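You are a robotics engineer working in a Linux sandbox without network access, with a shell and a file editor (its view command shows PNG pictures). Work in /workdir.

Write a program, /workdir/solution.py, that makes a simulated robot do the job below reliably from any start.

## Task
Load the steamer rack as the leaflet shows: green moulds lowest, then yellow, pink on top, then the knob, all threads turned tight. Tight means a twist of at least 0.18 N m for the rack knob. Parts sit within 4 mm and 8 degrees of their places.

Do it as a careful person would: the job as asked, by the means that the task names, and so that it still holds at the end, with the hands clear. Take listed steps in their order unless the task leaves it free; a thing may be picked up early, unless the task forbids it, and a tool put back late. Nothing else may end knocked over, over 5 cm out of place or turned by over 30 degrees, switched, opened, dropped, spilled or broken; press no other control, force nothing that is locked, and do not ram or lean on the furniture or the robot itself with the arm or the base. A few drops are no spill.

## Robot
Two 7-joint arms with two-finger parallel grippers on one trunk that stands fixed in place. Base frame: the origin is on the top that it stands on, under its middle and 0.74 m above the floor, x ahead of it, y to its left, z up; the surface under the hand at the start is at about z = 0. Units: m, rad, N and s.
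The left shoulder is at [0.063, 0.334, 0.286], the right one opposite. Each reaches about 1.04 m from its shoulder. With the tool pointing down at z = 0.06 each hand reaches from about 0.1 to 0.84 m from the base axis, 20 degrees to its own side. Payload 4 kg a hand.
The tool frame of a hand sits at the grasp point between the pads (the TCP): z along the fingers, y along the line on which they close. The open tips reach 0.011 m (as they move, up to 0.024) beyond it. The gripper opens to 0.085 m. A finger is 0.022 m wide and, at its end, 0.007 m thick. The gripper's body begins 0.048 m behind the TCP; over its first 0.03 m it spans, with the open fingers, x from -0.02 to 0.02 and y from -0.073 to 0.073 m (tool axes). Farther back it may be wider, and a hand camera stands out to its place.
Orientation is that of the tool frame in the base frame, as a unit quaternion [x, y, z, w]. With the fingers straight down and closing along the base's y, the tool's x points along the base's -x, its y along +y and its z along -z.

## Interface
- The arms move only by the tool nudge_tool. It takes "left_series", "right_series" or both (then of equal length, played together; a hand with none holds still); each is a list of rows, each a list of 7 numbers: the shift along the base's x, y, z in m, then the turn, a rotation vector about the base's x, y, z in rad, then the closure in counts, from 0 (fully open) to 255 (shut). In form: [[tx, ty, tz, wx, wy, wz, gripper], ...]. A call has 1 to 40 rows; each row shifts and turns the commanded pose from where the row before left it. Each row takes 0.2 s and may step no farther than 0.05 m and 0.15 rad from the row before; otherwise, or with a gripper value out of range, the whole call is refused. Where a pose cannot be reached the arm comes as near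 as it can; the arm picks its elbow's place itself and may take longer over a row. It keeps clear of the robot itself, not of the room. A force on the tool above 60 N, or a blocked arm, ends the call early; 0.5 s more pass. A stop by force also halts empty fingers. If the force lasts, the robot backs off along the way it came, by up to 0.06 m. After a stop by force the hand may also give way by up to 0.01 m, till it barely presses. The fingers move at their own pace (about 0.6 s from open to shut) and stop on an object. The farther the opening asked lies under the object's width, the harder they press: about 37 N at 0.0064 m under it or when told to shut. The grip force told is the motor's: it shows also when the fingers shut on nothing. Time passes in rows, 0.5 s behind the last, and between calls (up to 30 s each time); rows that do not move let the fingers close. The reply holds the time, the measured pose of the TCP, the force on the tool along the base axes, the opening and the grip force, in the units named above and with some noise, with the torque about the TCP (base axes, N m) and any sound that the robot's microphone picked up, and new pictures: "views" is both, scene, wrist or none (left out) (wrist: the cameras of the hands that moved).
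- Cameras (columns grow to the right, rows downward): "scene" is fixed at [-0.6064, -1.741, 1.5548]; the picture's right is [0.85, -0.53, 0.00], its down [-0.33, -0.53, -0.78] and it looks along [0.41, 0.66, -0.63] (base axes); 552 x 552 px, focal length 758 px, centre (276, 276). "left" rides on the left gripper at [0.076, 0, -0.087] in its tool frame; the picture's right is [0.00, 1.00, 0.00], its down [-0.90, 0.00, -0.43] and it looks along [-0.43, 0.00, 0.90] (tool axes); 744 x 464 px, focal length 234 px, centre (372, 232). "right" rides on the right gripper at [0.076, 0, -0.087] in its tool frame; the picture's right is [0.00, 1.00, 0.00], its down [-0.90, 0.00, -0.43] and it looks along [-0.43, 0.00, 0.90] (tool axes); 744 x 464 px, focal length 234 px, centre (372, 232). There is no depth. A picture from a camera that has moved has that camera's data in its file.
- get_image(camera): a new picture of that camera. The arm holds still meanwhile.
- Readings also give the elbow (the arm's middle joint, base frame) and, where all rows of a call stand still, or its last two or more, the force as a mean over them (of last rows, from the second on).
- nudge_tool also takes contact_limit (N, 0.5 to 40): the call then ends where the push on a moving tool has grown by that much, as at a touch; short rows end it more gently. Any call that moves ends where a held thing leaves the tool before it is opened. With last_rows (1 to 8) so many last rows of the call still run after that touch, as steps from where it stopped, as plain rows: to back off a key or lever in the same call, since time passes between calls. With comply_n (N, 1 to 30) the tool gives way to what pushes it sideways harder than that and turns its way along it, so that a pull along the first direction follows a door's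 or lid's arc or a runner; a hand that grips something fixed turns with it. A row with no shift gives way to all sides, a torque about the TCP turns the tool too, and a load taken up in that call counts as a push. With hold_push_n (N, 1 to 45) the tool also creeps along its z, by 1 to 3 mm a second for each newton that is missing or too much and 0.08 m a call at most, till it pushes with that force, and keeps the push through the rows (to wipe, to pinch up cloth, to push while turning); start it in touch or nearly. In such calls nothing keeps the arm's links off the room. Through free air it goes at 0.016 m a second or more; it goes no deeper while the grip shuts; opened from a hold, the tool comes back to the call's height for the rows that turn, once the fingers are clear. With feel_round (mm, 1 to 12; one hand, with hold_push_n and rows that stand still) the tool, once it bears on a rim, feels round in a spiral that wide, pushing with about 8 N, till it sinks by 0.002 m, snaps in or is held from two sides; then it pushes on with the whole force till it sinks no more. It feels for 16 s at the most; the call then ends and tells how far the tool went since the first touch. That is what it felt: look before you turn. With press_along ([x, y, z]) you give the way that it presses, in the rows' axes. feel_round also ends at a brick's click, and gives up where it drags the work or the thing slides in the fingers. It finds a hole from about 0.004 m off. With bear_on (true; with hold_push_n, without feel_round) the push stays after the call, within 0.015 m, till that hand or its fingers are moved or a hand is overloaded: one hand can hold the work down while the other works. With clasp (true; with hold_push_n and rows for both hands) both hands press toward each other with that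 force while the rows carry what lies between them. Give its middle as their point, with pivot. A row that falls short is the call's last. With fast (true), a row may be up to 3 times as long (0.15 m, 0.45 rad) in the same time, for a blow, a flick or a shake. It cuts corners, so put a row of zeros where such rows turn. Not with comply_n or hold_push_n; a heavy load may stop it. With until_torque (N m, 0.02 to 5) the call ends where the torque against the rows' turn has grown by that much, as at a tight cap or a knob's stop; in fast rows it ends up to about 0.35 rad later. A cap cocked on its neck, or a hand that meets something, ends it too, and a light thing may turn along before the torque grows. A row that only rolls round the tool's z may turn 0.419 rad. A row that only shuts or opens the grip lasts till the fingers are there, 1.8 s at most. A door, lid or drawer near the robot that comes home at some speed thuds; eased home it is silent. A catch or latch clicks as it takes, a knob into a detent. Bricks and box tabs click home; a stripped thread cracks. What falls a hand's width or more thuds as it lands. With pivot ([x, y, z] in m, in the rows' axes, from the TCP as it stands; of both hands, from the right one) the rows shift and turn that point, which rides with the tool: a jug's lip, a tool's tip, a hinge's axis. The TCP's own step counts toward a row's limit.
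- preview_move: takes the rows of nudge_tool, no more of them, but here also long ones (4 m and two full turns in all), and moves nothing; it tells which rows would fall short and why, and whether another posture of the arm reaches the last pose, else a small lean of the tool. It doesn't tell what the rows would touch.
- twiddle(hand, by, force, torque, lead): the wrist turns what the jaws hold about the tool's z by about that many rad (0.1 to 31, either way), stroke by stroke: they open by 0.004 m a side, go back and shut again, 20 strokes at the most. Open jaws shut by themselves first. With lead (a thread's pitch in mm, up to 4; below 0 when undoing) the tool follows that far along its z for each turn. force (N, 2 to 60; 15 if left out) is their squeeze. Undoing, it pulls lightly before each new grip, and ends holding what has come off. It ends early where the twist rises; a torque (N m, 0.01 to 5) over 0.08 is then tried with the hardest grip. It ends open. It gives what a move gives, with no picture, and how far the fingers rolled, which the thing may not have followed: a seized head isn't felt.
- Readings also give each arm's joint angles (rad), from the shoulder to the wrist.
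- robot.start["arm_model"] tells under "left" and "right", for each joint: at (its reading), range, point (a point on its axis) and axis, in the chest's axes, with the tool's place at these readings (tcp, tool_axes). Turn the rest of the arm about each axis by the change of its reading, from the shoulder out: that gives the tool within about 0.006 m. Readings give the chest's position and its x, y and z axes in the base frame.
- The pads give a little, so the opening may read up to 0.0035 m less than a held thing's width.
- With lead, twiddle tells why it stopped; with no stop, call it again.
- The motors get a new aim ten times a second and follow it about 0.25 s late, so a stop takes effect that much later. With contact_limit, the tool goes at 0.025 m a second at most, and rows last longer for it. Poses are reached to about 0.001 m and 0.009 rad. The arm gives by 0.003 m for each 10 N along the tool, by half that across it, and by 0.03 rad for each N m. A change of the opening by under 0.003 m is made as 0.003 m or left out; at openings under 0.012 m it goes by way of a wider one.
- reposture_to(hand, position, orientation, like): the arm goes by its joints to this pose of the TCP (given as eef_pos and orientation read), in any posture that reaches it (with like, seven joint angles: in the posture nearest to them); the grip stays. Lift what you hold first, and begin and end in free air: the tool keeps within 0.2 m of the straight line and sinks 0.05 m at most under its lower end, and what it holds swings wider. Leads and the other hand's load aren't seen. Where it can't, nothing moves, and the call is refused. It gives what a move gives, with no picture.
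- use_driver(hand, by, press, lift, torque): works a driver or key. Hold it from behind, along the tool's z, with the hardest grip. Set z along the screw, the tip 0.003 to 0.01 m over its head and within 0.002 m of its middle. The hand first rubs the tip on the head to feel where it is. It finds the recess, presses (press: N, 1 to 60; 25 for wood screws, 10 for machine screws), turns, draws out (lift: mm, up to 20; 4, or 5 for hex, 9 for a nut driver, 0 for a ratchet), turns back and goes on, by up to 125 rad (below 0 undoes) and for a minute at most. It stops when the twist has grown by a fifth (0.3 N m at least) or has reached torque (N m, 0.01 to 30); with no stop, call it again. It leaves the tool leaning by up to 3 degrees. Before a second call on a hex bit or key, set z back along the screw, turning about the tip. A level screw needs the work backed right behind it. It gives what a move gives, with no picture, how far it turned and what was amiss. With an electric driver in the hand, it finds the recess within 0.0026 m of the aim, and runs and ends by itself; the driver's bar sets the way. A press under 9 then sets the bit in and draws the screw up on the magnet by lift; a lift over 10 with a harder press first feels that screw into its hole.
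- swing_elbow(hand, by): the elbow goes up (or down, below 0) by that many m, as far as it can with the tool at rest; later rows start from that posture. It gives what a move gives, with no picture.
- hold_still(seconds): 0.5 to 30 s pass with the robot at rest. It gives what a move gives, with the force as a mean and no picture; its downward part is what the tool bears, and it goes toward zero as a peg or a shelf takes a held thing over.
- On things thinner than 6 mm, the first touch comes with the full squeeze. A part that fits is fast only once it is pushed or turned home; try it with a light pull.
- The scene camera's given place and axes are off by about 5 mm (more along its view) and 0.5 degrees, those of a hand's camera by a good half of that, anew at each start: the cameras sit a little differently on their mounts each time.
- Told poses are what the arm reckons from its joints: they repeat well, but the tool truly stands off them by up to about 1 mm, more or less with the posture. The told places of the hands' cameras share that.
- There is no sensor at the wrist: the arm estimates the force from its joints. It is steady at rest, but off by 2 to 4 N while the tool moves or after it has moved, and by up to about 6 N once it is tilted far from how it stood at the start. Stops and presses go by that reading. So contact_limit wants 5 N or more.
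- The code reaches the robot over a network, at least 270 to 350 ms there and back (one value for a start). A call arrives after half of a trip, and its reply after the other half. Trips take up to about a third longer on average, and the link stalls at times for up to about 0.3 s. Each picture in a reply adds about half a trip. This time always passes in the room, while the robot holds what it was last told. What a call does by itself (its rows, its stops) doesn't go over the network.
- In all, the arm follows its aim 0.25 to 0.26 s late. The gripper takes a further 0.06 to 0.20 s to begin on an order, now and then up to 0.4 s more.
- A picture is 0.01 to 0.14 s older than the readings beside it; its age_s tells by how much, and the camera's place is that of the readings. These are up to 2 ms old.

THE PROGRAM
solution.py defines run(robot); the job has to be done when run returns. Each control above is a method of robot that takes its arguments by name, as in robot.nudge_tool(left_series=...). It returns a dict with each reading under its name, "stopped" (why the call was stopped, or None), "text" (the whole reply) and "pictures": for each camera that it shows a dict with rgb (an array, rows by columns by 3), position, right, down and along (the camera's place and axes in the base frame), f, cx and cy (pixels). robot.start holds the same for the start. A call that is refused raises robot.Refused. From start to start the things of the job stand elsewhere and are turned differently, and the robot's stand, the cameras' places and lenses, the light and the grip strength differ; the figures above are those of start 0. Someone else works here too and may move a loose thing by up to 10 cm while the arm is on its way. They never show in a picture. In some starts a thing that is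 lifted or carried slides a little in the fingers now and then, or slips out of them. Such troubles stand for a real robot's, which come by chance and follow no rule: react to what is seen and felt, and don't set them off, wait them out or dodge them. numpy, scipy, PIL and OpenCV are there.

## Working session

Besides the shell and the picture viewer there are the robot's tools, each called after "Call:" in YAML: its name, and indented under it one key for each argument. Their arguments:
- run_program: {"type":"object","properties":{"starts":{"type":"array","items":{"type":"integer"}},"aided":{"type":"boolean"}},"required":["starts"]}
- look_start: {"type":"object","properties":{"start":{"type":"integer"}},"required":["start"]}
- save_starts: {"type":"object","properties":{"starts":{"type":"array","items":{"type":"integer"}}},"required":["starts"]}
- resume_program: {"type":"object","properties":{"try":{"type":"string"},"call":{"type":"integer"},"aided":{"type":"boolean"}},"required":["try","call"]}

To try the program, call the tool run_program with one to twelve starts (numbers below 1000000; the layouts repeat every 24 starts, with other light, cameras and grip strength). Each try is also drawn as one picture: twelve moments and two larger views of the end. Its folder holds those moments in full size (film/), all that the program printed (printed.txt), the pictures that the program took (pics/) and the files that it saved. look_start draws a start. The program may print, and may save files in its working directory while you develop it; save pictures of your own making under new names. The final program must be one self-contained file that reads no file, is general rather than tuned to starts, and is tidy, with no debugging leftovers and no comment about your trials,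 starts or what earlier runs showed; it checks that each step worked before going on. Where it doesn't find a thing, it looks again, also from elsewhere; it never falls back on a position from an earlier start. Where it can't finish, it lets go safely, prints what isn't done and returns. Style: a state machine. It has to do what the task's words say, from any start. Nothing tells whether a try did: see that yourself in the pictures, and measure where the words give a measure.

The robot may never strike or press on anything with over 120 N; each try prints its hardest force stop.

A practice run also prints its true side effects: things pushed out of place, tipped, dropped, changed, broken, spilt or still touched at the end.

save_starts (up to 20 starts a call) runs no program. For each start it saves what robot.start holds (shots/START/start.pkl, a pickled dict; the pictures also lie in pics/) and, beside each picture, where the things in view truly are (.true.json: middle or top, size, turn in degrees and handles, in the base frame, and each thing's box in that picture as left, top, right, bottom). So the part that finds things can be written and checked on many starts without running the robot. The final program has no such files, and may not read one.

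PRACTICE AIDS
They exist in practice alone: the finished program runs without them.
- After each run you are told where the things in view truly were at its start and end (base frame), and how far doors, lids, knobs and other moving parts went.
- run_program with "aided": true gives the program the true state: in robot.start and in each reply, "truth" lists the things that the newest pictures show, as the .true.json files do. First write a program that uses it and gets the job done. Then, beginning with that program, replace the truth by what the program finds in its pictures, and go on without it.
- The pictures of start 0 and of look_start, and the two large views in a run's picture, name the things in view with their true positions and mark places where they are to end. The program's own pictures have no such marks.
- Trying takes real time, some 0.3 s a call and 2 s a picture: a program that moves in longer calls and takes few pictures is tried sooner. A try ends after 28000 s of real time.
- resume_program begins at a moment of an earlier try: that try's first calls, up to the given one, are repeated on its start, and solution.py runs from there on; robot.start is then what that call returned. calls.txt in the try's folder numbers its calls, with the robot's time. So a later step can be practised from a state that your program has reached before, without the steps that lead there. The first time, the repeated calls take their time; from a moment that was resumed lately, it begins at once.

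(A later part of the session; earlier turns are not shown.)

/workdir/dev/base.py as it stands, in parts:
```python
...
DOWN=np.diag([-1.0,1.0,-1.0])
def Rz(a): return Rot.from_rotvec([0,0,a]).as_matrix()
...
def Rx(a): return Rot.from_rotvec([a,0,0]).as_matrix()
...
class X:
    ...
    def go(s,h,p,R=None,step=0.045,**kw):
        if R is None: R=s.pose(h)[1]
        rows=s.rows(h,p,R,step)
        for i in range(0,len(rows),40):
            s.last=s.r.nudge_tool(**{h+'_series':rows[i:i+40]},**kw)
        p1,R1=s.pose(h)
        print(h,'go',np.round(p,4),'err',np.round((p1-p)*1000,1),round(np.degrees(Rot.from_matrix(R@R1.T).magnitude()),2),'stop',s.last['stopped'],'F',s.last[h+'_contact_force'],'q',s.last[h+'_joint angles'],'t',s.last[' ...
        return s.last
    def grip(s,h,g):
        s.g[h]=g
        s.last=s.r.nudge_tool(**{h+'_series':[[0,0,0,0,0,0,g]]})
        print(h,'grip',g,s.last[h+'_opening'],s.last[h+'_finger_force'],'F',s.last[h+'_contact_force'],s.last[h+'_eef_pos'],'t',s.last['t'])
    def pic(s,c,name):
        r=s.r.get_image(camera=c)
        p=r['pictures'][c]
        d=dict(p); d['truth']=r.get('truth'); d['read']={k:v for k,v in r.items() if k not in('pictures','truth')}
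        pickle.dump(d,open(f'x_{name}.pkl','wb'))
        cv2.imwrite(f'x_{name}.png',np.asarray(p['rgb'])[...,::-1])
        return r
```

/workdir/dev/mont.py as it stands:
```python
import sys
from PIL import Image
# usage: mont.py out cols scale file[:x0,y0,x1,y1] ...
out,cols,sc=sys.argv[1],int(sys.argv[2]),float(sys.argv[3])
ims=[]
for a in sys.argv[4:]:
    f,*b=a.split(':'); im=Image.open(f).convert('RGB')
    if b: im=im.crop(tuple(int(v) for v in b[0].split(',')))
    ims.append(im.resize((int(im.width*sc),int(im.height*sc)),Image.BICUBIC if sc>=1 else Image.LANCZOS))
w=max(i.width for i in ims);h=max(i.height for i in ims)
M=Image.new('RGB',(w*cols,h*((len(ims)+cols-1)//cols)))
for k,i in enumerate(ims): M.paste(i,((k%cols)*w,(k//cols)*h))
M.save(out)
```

View /workdir/pics/z.png

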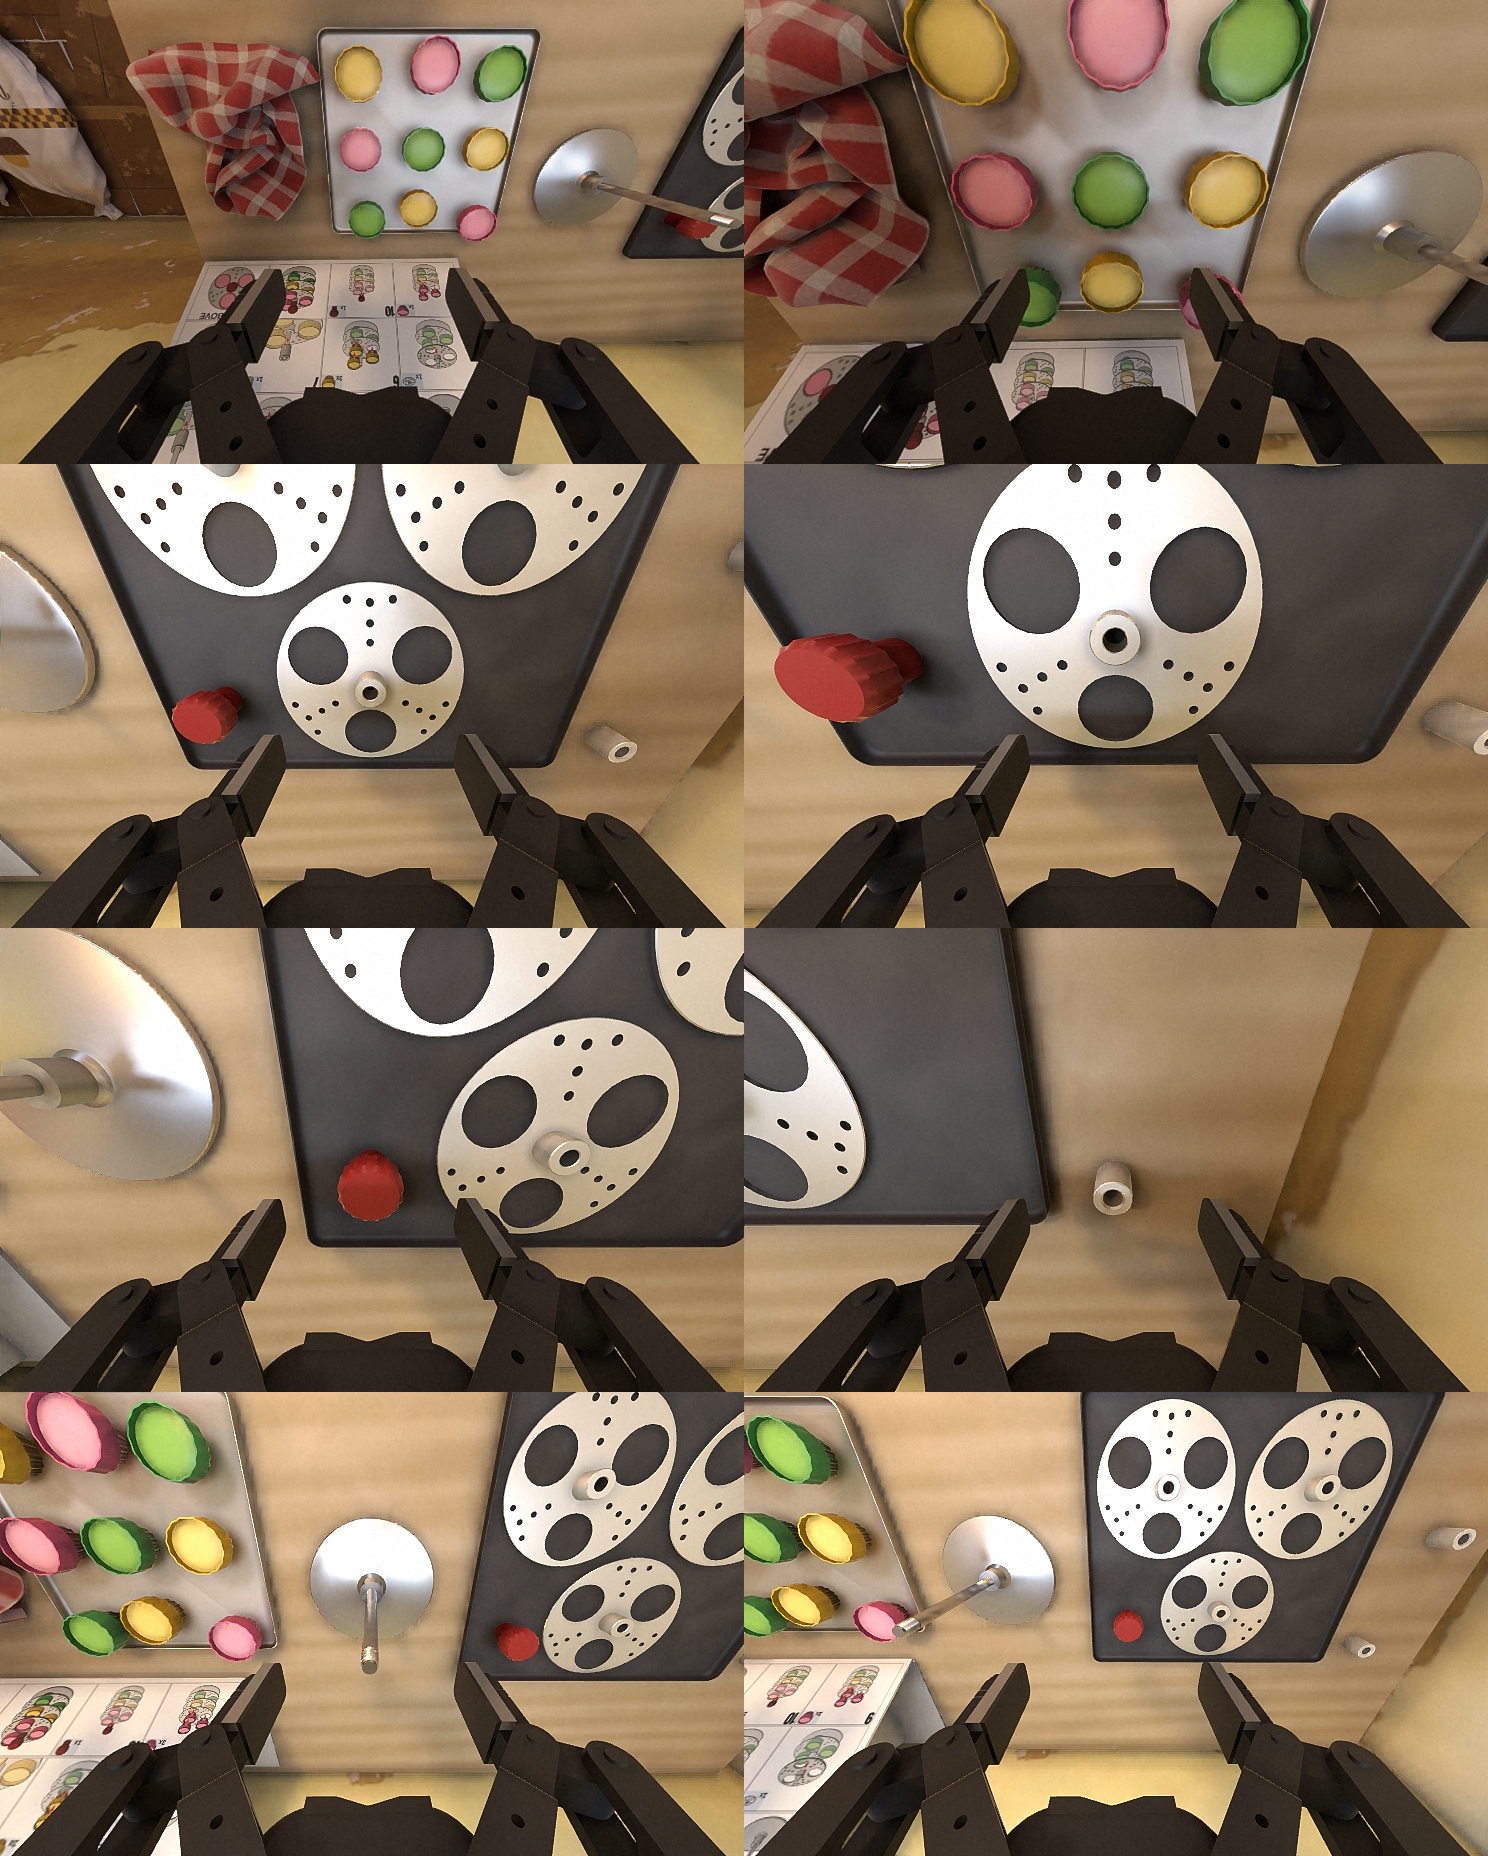

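```bash
cd /workdir/runs/004_start7; python3 ../../dev/mont.py ../../pics/z.png 3 4 x_rod.png:310,170,430,300 x_rod2.png:310,60,430,190 x_rod3.png:130,150,280,280 x_plate2.png:310,110,430,240 x_spacer.png:310,200,430,330 x_knob.png:310,190,430,320 x_knob.png:0,90,130,220 x_tray2.png:305,130,435,260 x_tray.png:630,160,744,260
```

```text
(no output)
```

View /workdir/pics/z.png

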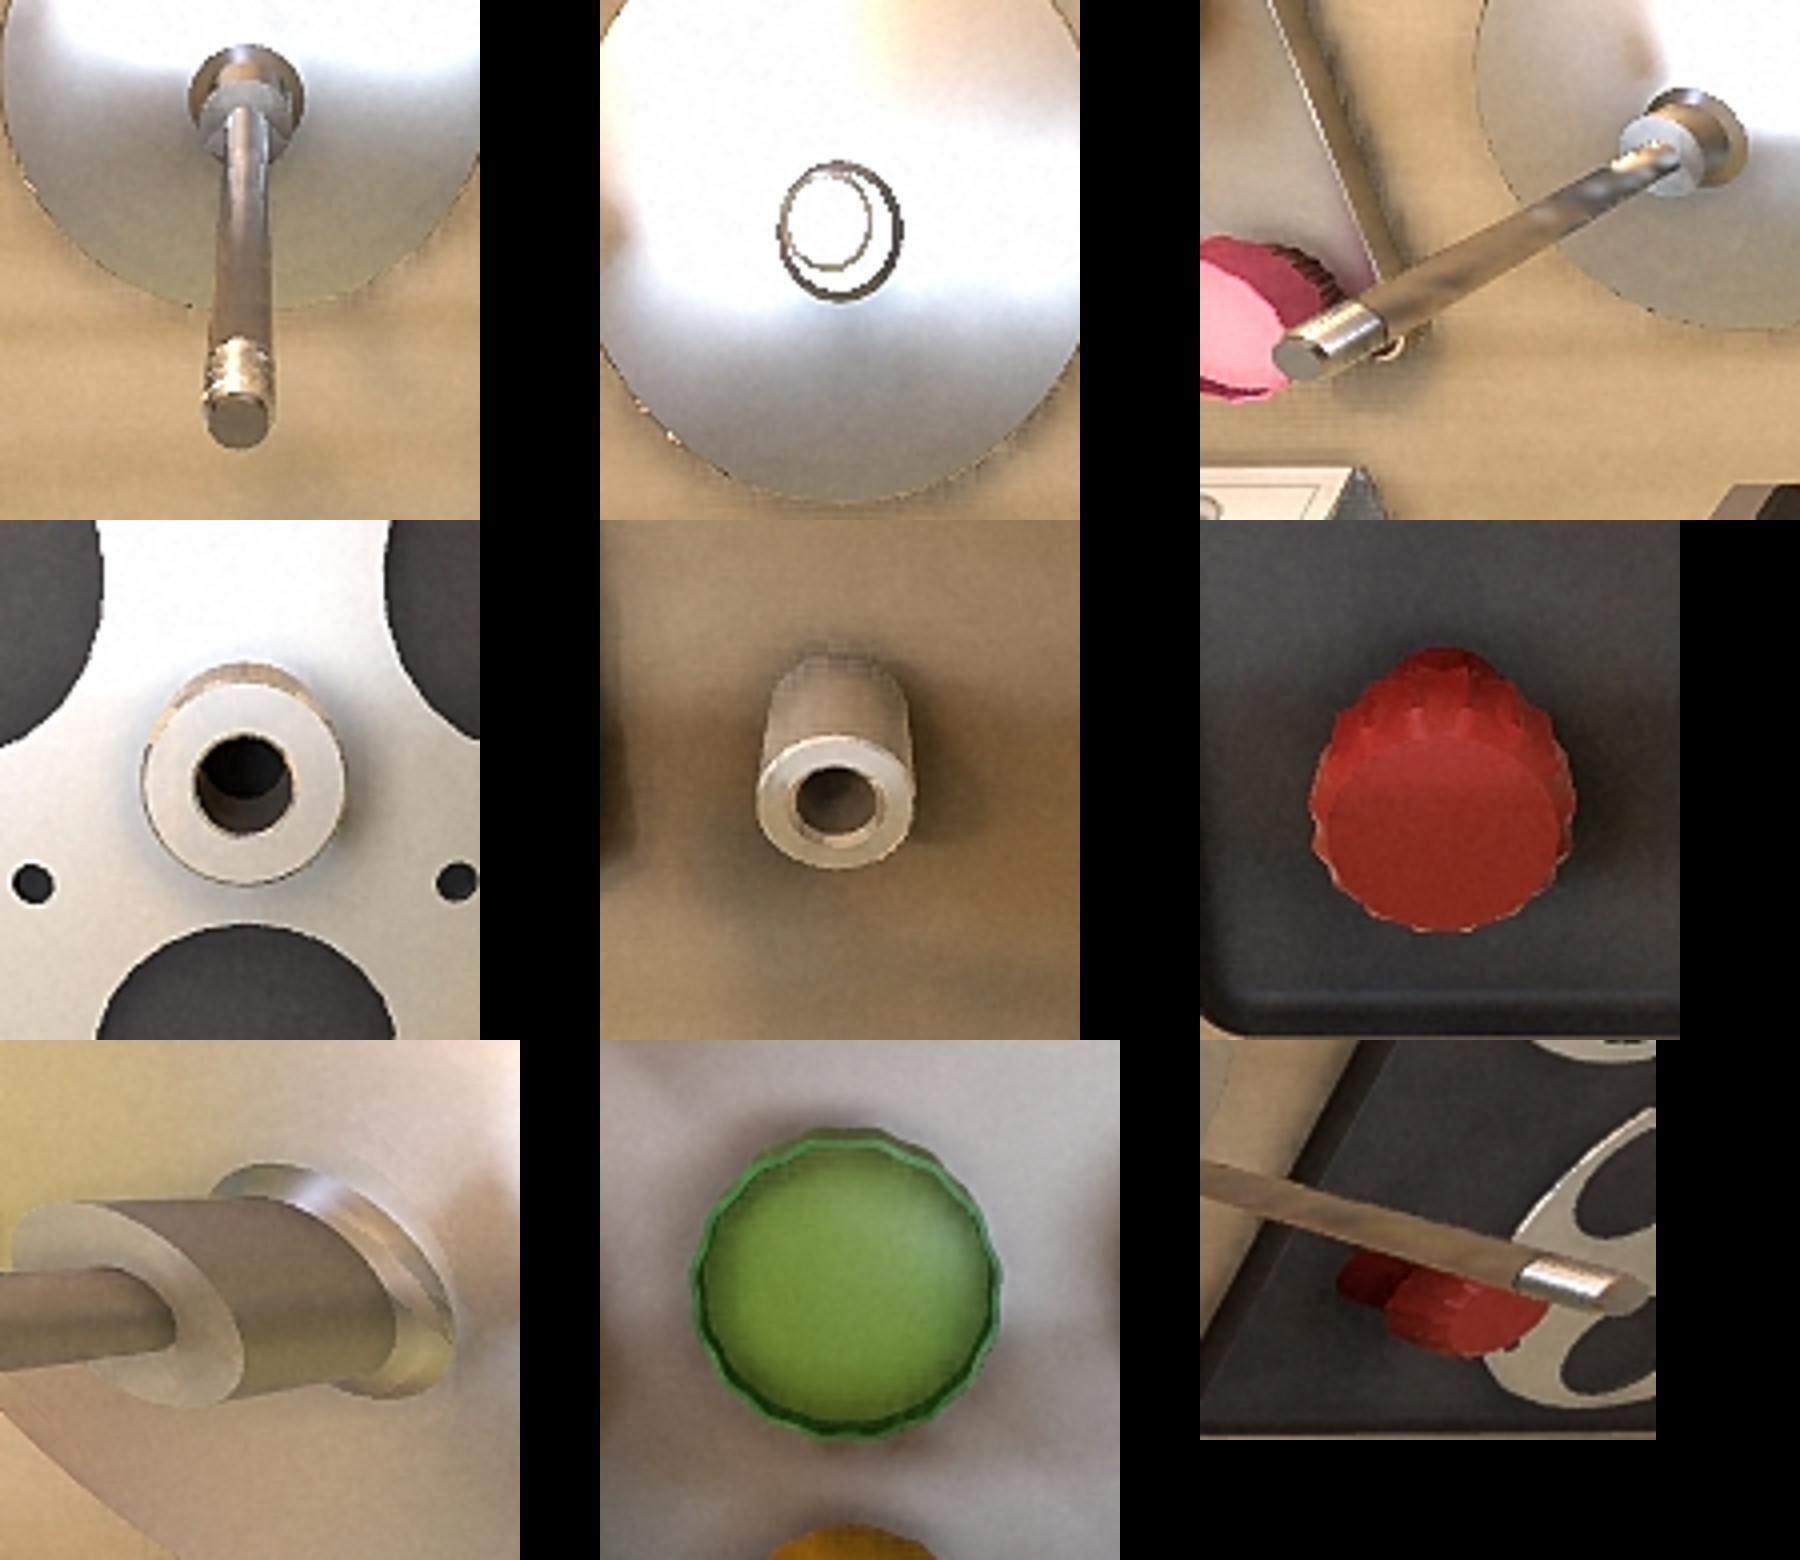

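```bash
cd /workdir; cat > dev/e2.py <<'E'
def run(robot):
    x=X(robot)
    x.go('left',[0.33,0.10,0.26],DOWN)
    # right: camera on top, pointing +y
    R=Rx(1.3)@Rz(-np.pi/2)@DOWN
    print(R.round(2))
    x.go('right',[0.33,-0.20,0.30],Rz(-np.pi/2)@DOWN)
    x.go('right',[0.33,-0.06,0.26],R)
    x.go('right',[0.33,-0.04,0.26],R)
    x.pic('right','side0')
    for g in (100,185,255):
        x.grip('left',g)
        x.pic('left',f'self{g}')
        if g==185: x.pic('right',f'side{g}')
    x.grip('left',185)
    x.go('left',[0.33,0.10,0.26],Rz(np.pi/2)@DOWN)
    x.pic('right','front185')
    x.grip('left',100)
    x.pic('right','front100')
    x.grip('left',0)
    x.pic('right','front0')
    x.go('left',[0.33,0.10,0.26],Rz(np.pi*0.999)@DOWN)
    x.pic('right','sideB')
    x.go('left',[0.33,0.10,0.26],Rz(np.pi*1.5)@DOWN)
    x.pic('right','back0')
    for g in range(0,256,15):
        x.grip('left',g)
    x.pic('scene','sc')
    r=robot.preview_move(right_series=[[0,-0.2,0,0,0,0,0],[-0.15,0,-0.1,0,0,0,0],[-0.1,0,0,0,0,0,0]])
    print(r)
    r=robot.preview_move(right_series=[[0,-0.1,0,0,0,0,0]])
    print(r)
    r=robot.preview_move(right_series=[[0,0.14,0.1,0,0,0,0]])
    print(r)
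    r=robot.preview_move(left_series=[[-0.4,-0.1,0.1,0,0,0,0]])
    print(r)
    print(x.last['text'])
E
cat dev/base.py dev/e2.py > solution.py
```

```text
(no output)
```

Call:
run_program:
  starts: [7]

```text
start 7: the program ran to its end; ended at 56 s after 46 calls; force stops 0; side effects: none; picture: runs/005_start7/film.png
truly, at the start (base frame, m): steamer rack foot middle [0.404, 0.001, 0.081], turned -52.0 degrees; steamer plate middle [0.308, 0.367, 0.014], turned -90.0 degrees; green cake mould middle [0.358, -0.24, 0.021], turned -90.0 degrees; green cake mould middle [0.28, -0.162, 0.021], turned -90.0 degrees; green cake mould middle [0.452, -0.311, 0.021], turned 166.0 degrees; rack spacer middle [0.358, 0.537, 0.013], turned -117.0 degrees; steamer plate middle [0.308, 0.203, 0.014], turned -90.0 degrees; yellow cake mould middle [0.28, -0.318, 0.021], turned -90.0 degrees; yellow cake mould middle [0.358, -0.162, 0.021], turned -90.0 degrees; yellow cake mould middle [0.436, -0.24, 0.021], turned -90.0 degrees; rack spacer middle [0.504, 0.497, 0.013], turned -67.0 degrees; steamer plate middle [0.449, 0.285, 0.014], turned -90.0 degrees; pink cake mould middle [0.272, -0.235, 0.021], turned -7.0 degrees; pink cake mould middle [0.358, -0.318, 0.021], turned -90.0 degrees; pink cake mould middle [0.459, -0.154, 0.021], turned -38.0 degrees; rack knob middle [0.463, 0.165, 0.024], turned -90.0 degrees
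truly, at the end (base frame, m): steamer rack foot middle [0.404, 0.001, 0.081], turned -52.0 degrees; steamer plate middle [0.308, 0.367, 0.014], turned -90.0 degrees; green cake mould middle [0.358, -0.24, 0.021], turned -90.0 degrees; green cake mould middle [0.28, -0.162, 0.021], turned -90.0 degrees; green cake mould middle [0.452, -0.311, 0.021], turned 166.0 degrees; rack spacer middle [0.358, 0.537, 0.013], turned -117.0 degrees; steamer plate middle [0.308, 0.203, 0.014], turned -90.0 degrees; yellow cake mould middle [0.28, -0.318, 0.021], turned -90.0 degrees; yellow cake mould middle [0.358, -0.162, 0.021], turned -90.0 degrees; yellow cake mould middle [0.436, -0.24, 0.021], turned -90.0 degrees; rack spacer middle [0.504, 0.497, 0.013], turned -67.0 degrees; steamer plate middle [0.449, 0.285, 0.014], turned -90.0 degrees; pink cake mould middle [0.272, -0.235, 0.021], turned -7.0 degrees; pink cake mould middle [0.358, -0.318, 0.021], turned -90.0 degrees; pink cake mould middle [0.459, -0.154, 0.021], turned -38.0 degrees; rack knob middle [0.463, 0.165, 0.024], turned -90.0 degrees
603] t 42.8
left grip 135 0.04 0.0 F [-0.1, 0.4, -0.4] [0.3299, 0.1005, 0.2603] t 44.0
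left grip 150 0.0349 0.0 F [0.1, 0.6, -0.2] [0.3299, 0.1005, 0.2602] t 45.2
left grip 165 0.0299 0.1 F [0.1, 0.5, -0.3] [0.3299, 0.1005, 0.2602] t 46.4
left grip 180 0.0248 0.1 F [0.2, 0.5, -0.2] [0.3299, 0.1005, 0.2602] t 47.6
left grip 195 0.0202 0.2 F [0.2, 0.5, -0.2] [0.3299, 0.1005, 0.2601] t 48.9
left grip 210 0.0148 0.1 F [0.2, 0.8, -0.4] [0.3299, 0.1005, 0.2601] t 50.1
left grip 225 0.0101 0.2 F [0.0, 0.7, -0.3] [0.3299, 0.1005, 0.26] t 51.4
left grip 240 0.004 0.0 F [0.2, 0.5, -0.4] [0.3299, 0.1005, 0.26] t 53.1
left grip 255 0.0 28.9 F [0.1, 0.6, -0.2] [0.3299, 0.1005, 0.26] t 54.4
{'stopped': None, 'text': "right hand would fall short: row 2, 3 (row 2: the arm would meet the robot's body; short by 0.01 m and 0.0 rad; no clear posture reaches the last pose from here)", 'right hand would fall short': "row 2, 3 (row 2: the arm would meet the robot's body; short by 0.01 m and 0.0 rad; no clear posture reaches the last pose from here)", 'pictures': {}}
{'stopped': None, 'text': 'every row is in reach', 'every row is in reach': '', 'pictures': {}}
{'stopped': None, 'text': 'every row is in reach', 'every row is in reach': '', 'pictures': {}}
{'stopped': None, 'text': "left hand would fall short: row 1 (row 1: the arm would meet the robot's body; short by 0.078 m and 0.0 rad; no clear posture reaches the last pose from here)", 'left hand would fall short': "row 1 (row 1: the arm would meet the robot's body; short by 0.078 m and 0.0 rad; no clear posture reaches the last pose from here)", 'pictures': {}}
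t: 54.4
left_eef_pos: [0.3299, 0.1005, 0.26]
left_orientation: [0.708, 0.707, 0.001, 0.002]
left_contact_force: [0.1, 0.6, -0.2]
left_mean force: [0.03, 0.57, -0.36]
left_moment: [-0.03, -0.16, -0.13]
left_opening: 0.0
left_finger_force: 28.9
left_joint angles: [0.644, 0.164, -0.066, 1.838, 0.014, 1.136, -2.285]
left_elbow: [0.1178, 0.293, 0.7009]
right_eef_pos: [0.3295, -0.0392, 0.2604]
right_orientation: [0.563, 0.563, 0.427, -0.428]
right_contact_force: [-0.2, -0.1, 0.6]
right_mean force: [-0.23, -0.09, 0.54]
right_moment: [-0.03, -0.07, -0.13]
right_opening: 0.0853
right_finger_force: 0.1
right_joint angles: [-0.864, 1.169, -1.426, 2.4, -1.051, 0.15, 2.473]
right_elbow: [0.3021, -0.6301, 0.4559]
left joints allow a turn about the tool's z of: [6.283, -0.698]
chest position: [-0.0001, -0.0002, 0.2858]
chest axes: [[1.0, 0.0, 0.0], [0.0, 1.0, 0.0], [0.0, 0.0, 1.0]]
```

```bash
cd /workdir/runs/005_start7; head -42 printed.txt | cut -c1-200; python3 ../../dev/mont.py ../../pics/z.png 2 1 x_side0.png x_side185.png x_front185.png x_front0.png x_sideB.png x_back0.png x_self100.png x_self185.png
```

```text
left go [0.33 0.1  0.26] err [-0.1 -0.2  0.5] 0.26 stop None F [0.0, 0.1, 0.9] q [0.098, 0.232, -0.74, 1.819, 0.176, 1.154, 2.246] t 1.5
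[[-0.    1.    0.  ]
 [ 0.27  0.    0.96]
 [ 0.96  0.   -0.27]]
right go [ 0.33 -0.2   0.3 ] err [1.  0.5 0.5] 0.36 stop None F [0.2, -0.5, -0.5] q [-0.707, 0.082, -1.216, 1.854, 0.087, 1.26, 1.033] t 4.7
right go [ 0.33 -0.06  0.26] err [0.3 0.4 0. ] 0.0 stop None F [0.0, 0.0, -0.1] q [-0.929, 1.098, -1.354, 2.395, -0.991, 0.284, 2.447] t 7.6
right go [ 0.33 -0.04  0.26] err [-0.7  1.1  0.2] 0.16 stop None F [-0.6, -0.2, 0.6] q [-0.862, 1.168, -1.424, 2.4, -1.051, 0.154, 2.473] t 8.6
left grip 100 0.0526 0.0 F [-0.1, -0.1, 0.5] [0.3301, 0.1, 0.2604] t 10.8
left grip 185 0.023 0.1 F [0.2, 0.0, 0.5] [0.3301, 0.1, 0.2604] t 12.7
left grip 255 0.0 26.6 F [0.0, 0.0, 0.6] [0.3301, 0.1, 0.2604] t 15.1
left grip 185 0.0227 0.1 F [0.0, 0.1, 0.5] [0.3301, 0.1, 0.2604] t 16.8
left go [0.33 0.1  0.26] err [ 0.2  0.  -0.2] 0.3 stop None F [-0.6, -0.1, -0.1] q [0.302, 0.199, -0.473, 1.822, 0.094, 1.145, 0.766] t 20.1
left grip 100 0.0518 0.0 F [-0.7, 0.2, 0.1] [0.3301, 0.1001, 0.2599] t 22.0
left grip 0 0.085 0.1 F [-0.7, 0.0, 0.3] [0.3301, 0.1001, 0.2598] t 24.0
left go [0.33 0.1  0.26] err [0.3 0.3 0.4] 0.38 stop None F [-1.8, -0.2, 2.0] q [0.483, 0.176, -0.258, 1.829, 0.054, 1.143, -0.752] t 27.7
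left go [0.33 0.1  0.26] err [-0.2  0.4 -0.4] 0.27 stop None F [0.3, 0.8, 0.6] q [0.646, 0.164, -0.066, 1.84, 0.014, 1.134, -2.288] t 31.5
left grip 0 0.085 0.1 F [0.2, 0.8, 0.6] [0.3298, 0.1004, 0.2596] t 33.1
left grip 15 0.0799 0.0 F [0.4, 0.9, 0.5] [0.3298, 0.1004, 0.2596] t 34.4
left grip 30 0.0749 0.1 F [0.1, 0.9, 0.4] [0.3298, 0.1005, 0.2596] t 35.6
left grip 45 0.0698 0.2 F [0.4, 0.8, 0.6] [0.3299, 0.1005, 0.2595] t 36.6
left grip 60 0.0648 0.0 F [0.0, 0.5, -0.4] [0.3299, 0.1005, 0.2605] t 37.8
left grip 75 0.0601 0.0 F [0.0, 0.8, -0.3] [0.3299, 0.1005, 0.2604] t 39.1
left grip 90 0.0547 0.1 F [-0.1, 0.7, -0.4] [0.3299, 0.1005, 0.2604] t 40.3
left grip 105 0.05 0.0 F [0.0, 0.5, -0.4] [0.3299, 0.1005, 0.2603] t 41.5
left grip 120 0.0446 0.2 F [0.2, 0.6, -0.3] [0.3299, 0.1005, 0.2603] t 42.8
left grip 135 0.04 0.0 F [-0.1, 0.4, -0.4] [0.3299, 0.1005, 0.2603] t 44.0
left grip 150 0.0349 0.0 F [0.1, 0.6, -0.2] [0.3299, 0.1005, 0.2602] t 45.2
left grip 165 0.0299 0.1 F [0.1, 0.5, -0.3] [0.3299, 0.1005, 0.2602] t 46.4
left grip 180 0.0248 0.1 F [0.2, 0.5, -0.2] [0.3299, 0.1005, 0.2602] t 47.6
left grip 195 0.0202 0.2 F [0.2, 0.5, -0.2] [0.3299, 0.1005, 0.2601] t 48.9
left grip 210 0.0148 0.1 F [0.2, 0.8, -0.4] [0.3299, 0.1005, 0.2601] t 50.1
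left grip 225 0.0101 0.2 F [0.0, 0.7, -0.3] [0.3299, 0.1005, 0.26] t 51.4
left grip 240 0.004 0.0 F [0.2, 0.5, -0.4] [0.3299, 0.1005, 0.26] t 53.1
left grip 255 0.0 28.9 F [0.1, 0.6, -0.2] [0.3299, 0.1005, 0.26] t 54.4
{'stopped': None, 'text': "right hand would fall short: row 2, 3 (row 2: the arm would meet the robot's body; short by 0.01 m and 0.0 rad; no clear posture reaches the last pose from here)", 'right ha
{'stopped': None, 'text': 'every row is in reach', 'every row is in reach': '', 'pictures': {}}
{'stopped': None, 'text': 'every row is in reach', 'every row is in reach': '', 'pictures': {}}
{'stopped': None, 'text': "left hand would fall short: row 1 (row 1: the arm would meet the robot's body; short by 0.078 m and 0.0 rad; no clear posture reaches the last pose from here)", 'left hand w
t: 54.4
left_eef_pos: [0.3299, 0.1005, 0.26]
left_orientation: [0.708, 0.707, 0.001, 0.002]
left_contact_force: [0.1, 0.6, -0.2]
```

View /workdir/pics/z.png

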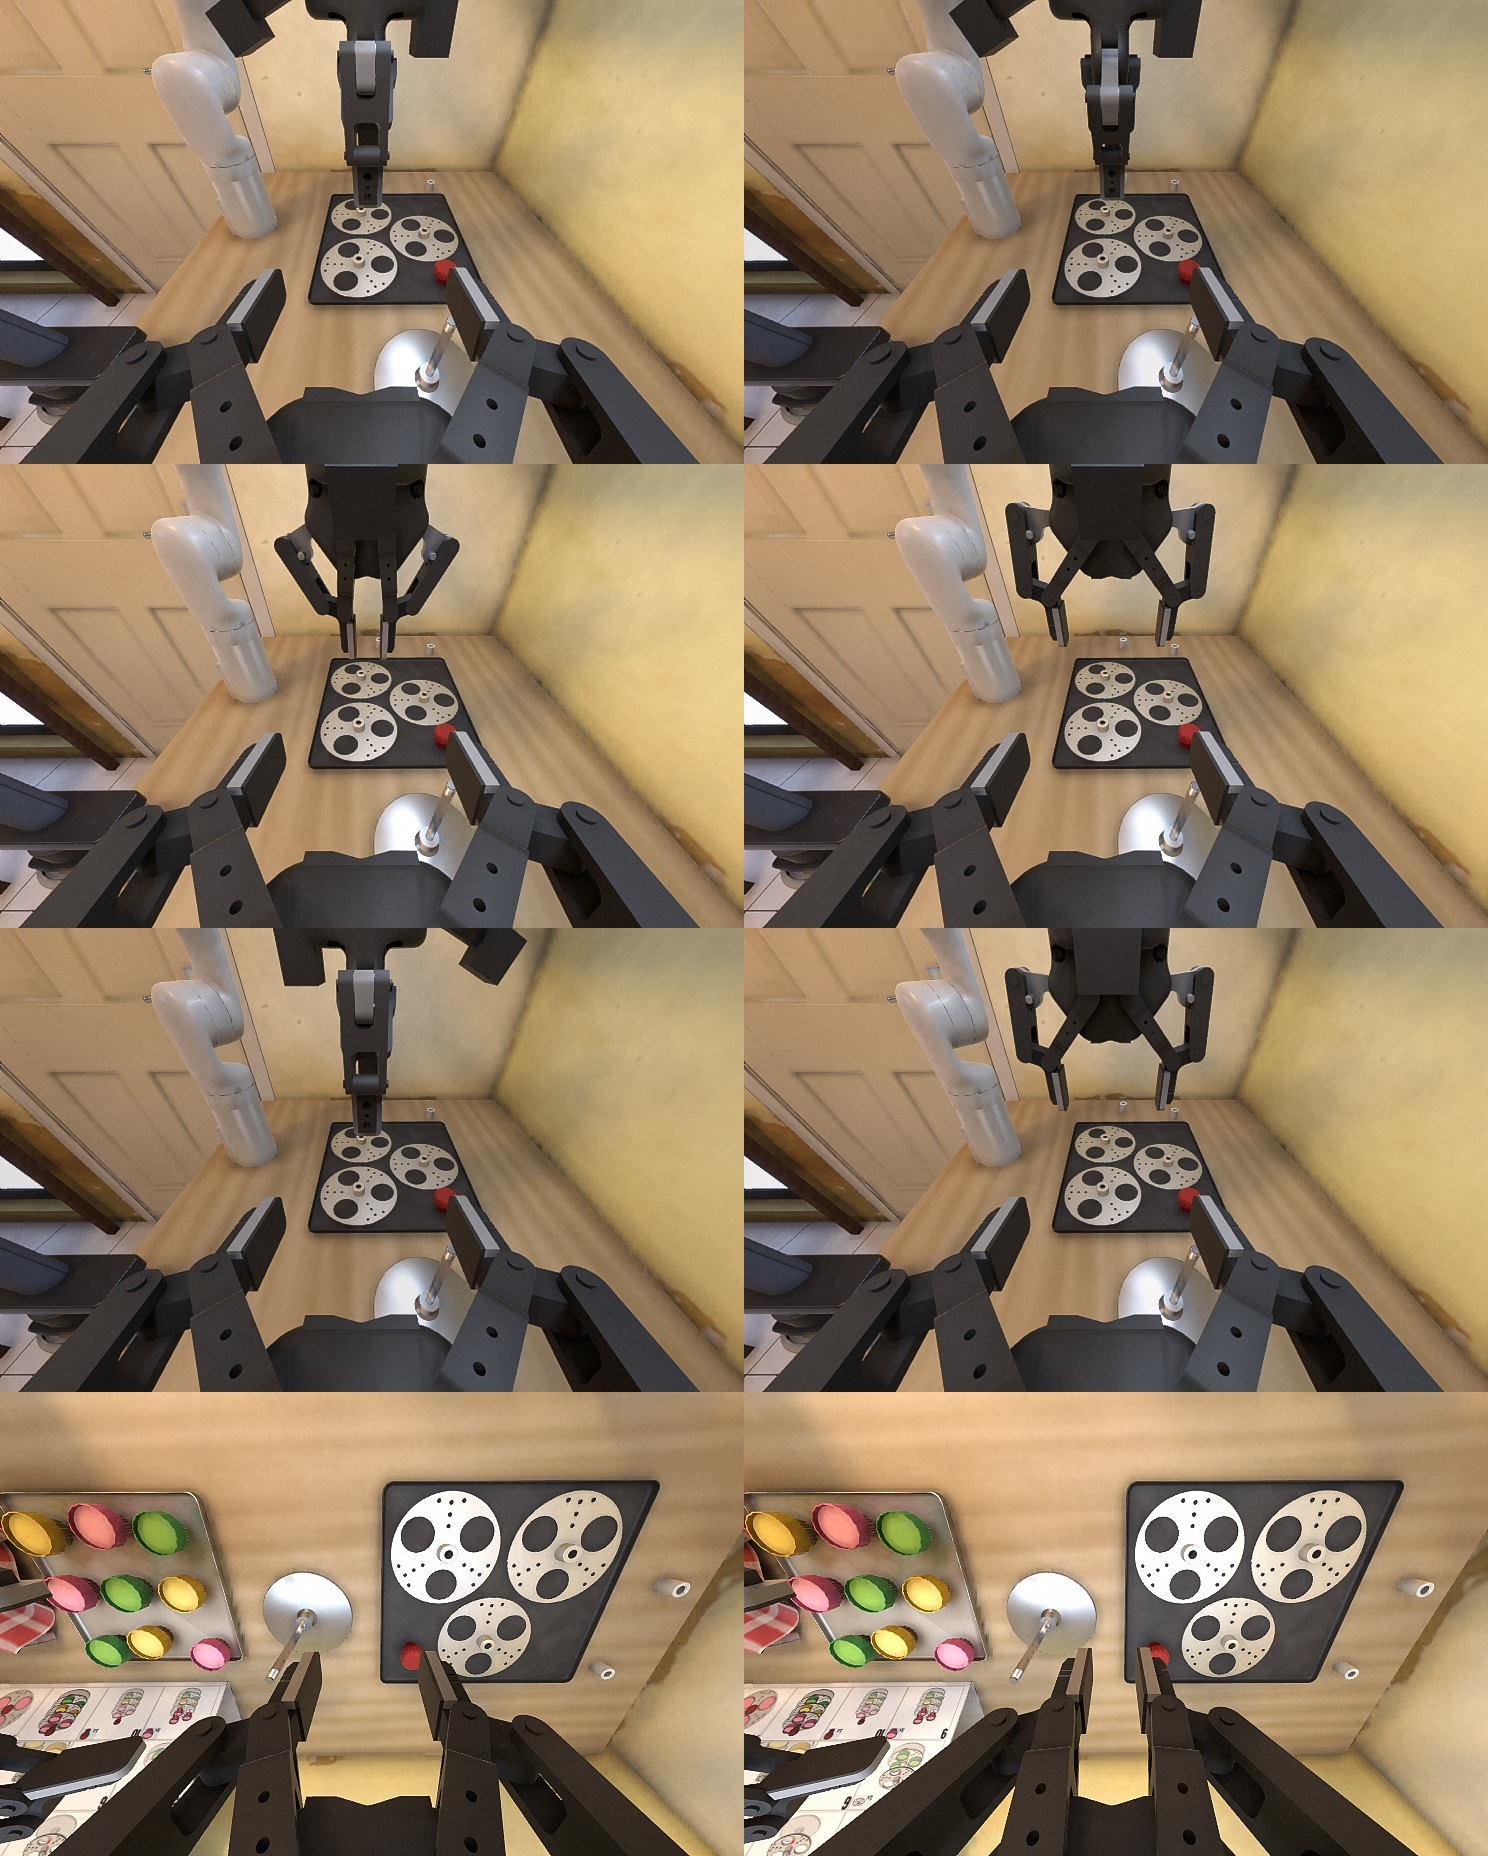

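```bash
cd /workdir; cat > dev/vis.py <<'E'
import numpy as np, cv2, pickle, json
from scipy.spatial.transform import Rotation as Rot
def load(f): return pickle.load(open(f,'rb'))
def proj(p,P):
    d=np.asarray(P)-p['position']
    z=d@p['along']
    return np.stack([p['cx']+p['f']*(d@p['right'])/z, p['cy']+p['f']*(d@p['down'])/z],-1)
def rect(p,o,ex,ey,xr,yr,res,grid=0.01,gamma=1.0,off=0.5):
    xs=np.arange(xr[0],xr[1],res); ys=np.arange(yr[0],yr[1],res)
    X,Y=np.meshgrid(xs,ys)
    P=np.asarray(o)+X[...,None]*np.asarray(ex)+Y[...,None]*np.asarray(ey)
    uv=(proj(p,P)-off).astype(np.float32)
    im=cv2.remap(np.asarray(p['rgb']),uv[...,0],uv[...,1],cv2.INTER_CUBIC)
    im=(255*(im/255.)**gamma).astype(np.uint8)
    im=np.ascontiguousarray(im[...,::-1])
    if grid:
        ov=im.copy()
        for g in np.arange(np.ceil(xr[0]/grid),xr[1]/grid):
            c=int(round((g*grid-xr[0])/res)); cv2.line(ov,(c,0),(c,im.shape[0]),(255,255,0) if g%5 else (0,0,255),1)
            if g%2==0: cv2.putText(im,str(int(round(g*grid*1000))),(c-10,12),0,0.4,(0,0,255),1);cv2.putText(ov,str(int(round(g*grid*1000))),(c-10,12),0,0.4,(0,0,255),1)
        for g in np.arange(np.ceil(yr[0]/grid),yr[1]/grid):
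            c=int(round((g*grid-yr[0])/res)); cv2.line(ov,(0,c),(im.shape[1],c),(255,255,0) if g%5 else (0,0,255),1)
            if g%2==0: cv2.putText(im,str(int(round(g*grid*1000))),(0,c),0,0.4,(0,0,255),1);cv2.putText(ov,str(int(round(g*grid*1000))),(0,c),0,0.4,(0,0,255),1)
        im=cv2.addWeighted(im,0.7,ov,0.3,0)
    return im
E
python3 - <<'E'
import sys; sys.path.insert(0,'dev')
from vis import *
o=[]
for n,ax in [('side185',0),('front185',1),('front100',1)]:
    p=load(f'runs/005_start7/x_{n}.pkl'); r=p['read']
    R=Rot.from_quat(r['left_orientation']).as_matrix(); t=np.array(r['left_eef_pos'])
    if ax==0: t=t+R[:,1]*-0.012
    o.append(rect(p,t,R[:,ax],R[:,2],(-0.08,0.12) if ax==0 else (-0.08,0.08),(-0.14,0.04),0.0003,gamma=0.5))
cv2.imwrite('pics/z.png',np.hstack(o))
E
```

```text
Traceback (most recent call last):
  File "<stdin>", line 6, in <module>
KeyError: 'left_orientation'
```

View /workdir/pics/z.png

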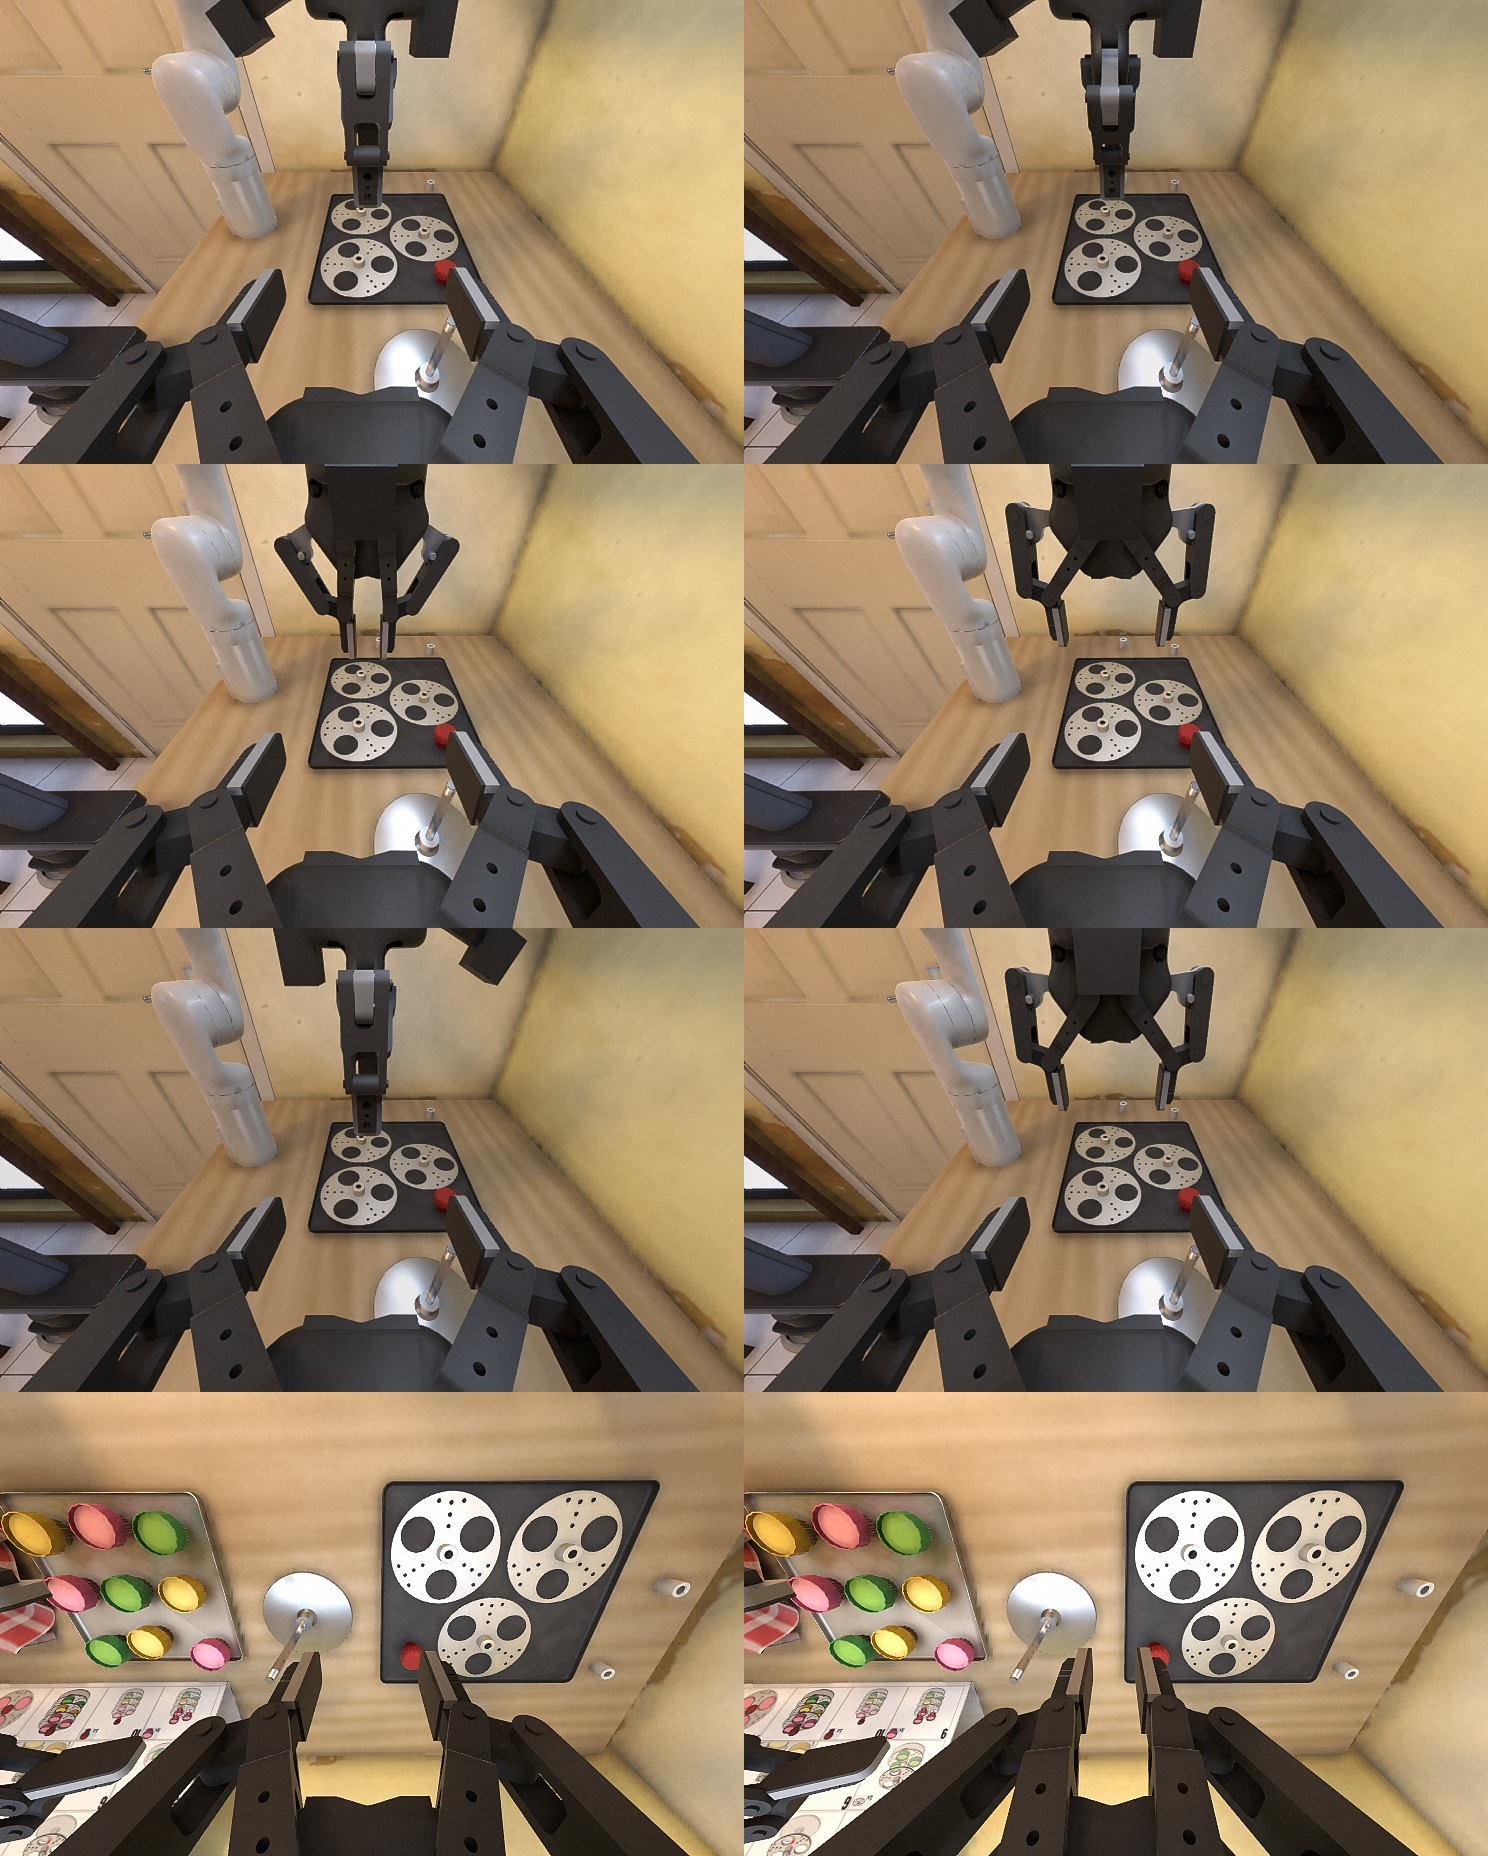

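```bash
cd /workdir; rm pics/z.png; python3 - <<'E'
import sys; sys.path.insert(0,'dev')
from vis import *
from base import *
o=[]
for n,ax,yaw in [('side185',0,0),('front185',1,np.pi/2),('front100',1,np.pi/2)]:
    p=load(f'runs/005_start7/x_{n}.pkl')
    R=Rz(yaw)@DOWN; t=np.array([0.33,0.1,0.2603])
    if ax==0: t=t+R[:,1]*-0.012
    o.append(rect(p,t,R[:,ax],R[:,2],(-0.08,0.12) if ax==0 else (-0.08,0.08),(-0.14,0.04),0.00033,gamma=0.5))
cv2.imwrite('pics/z.png',np.hstack(o))
E
```

```text
(no output)
```

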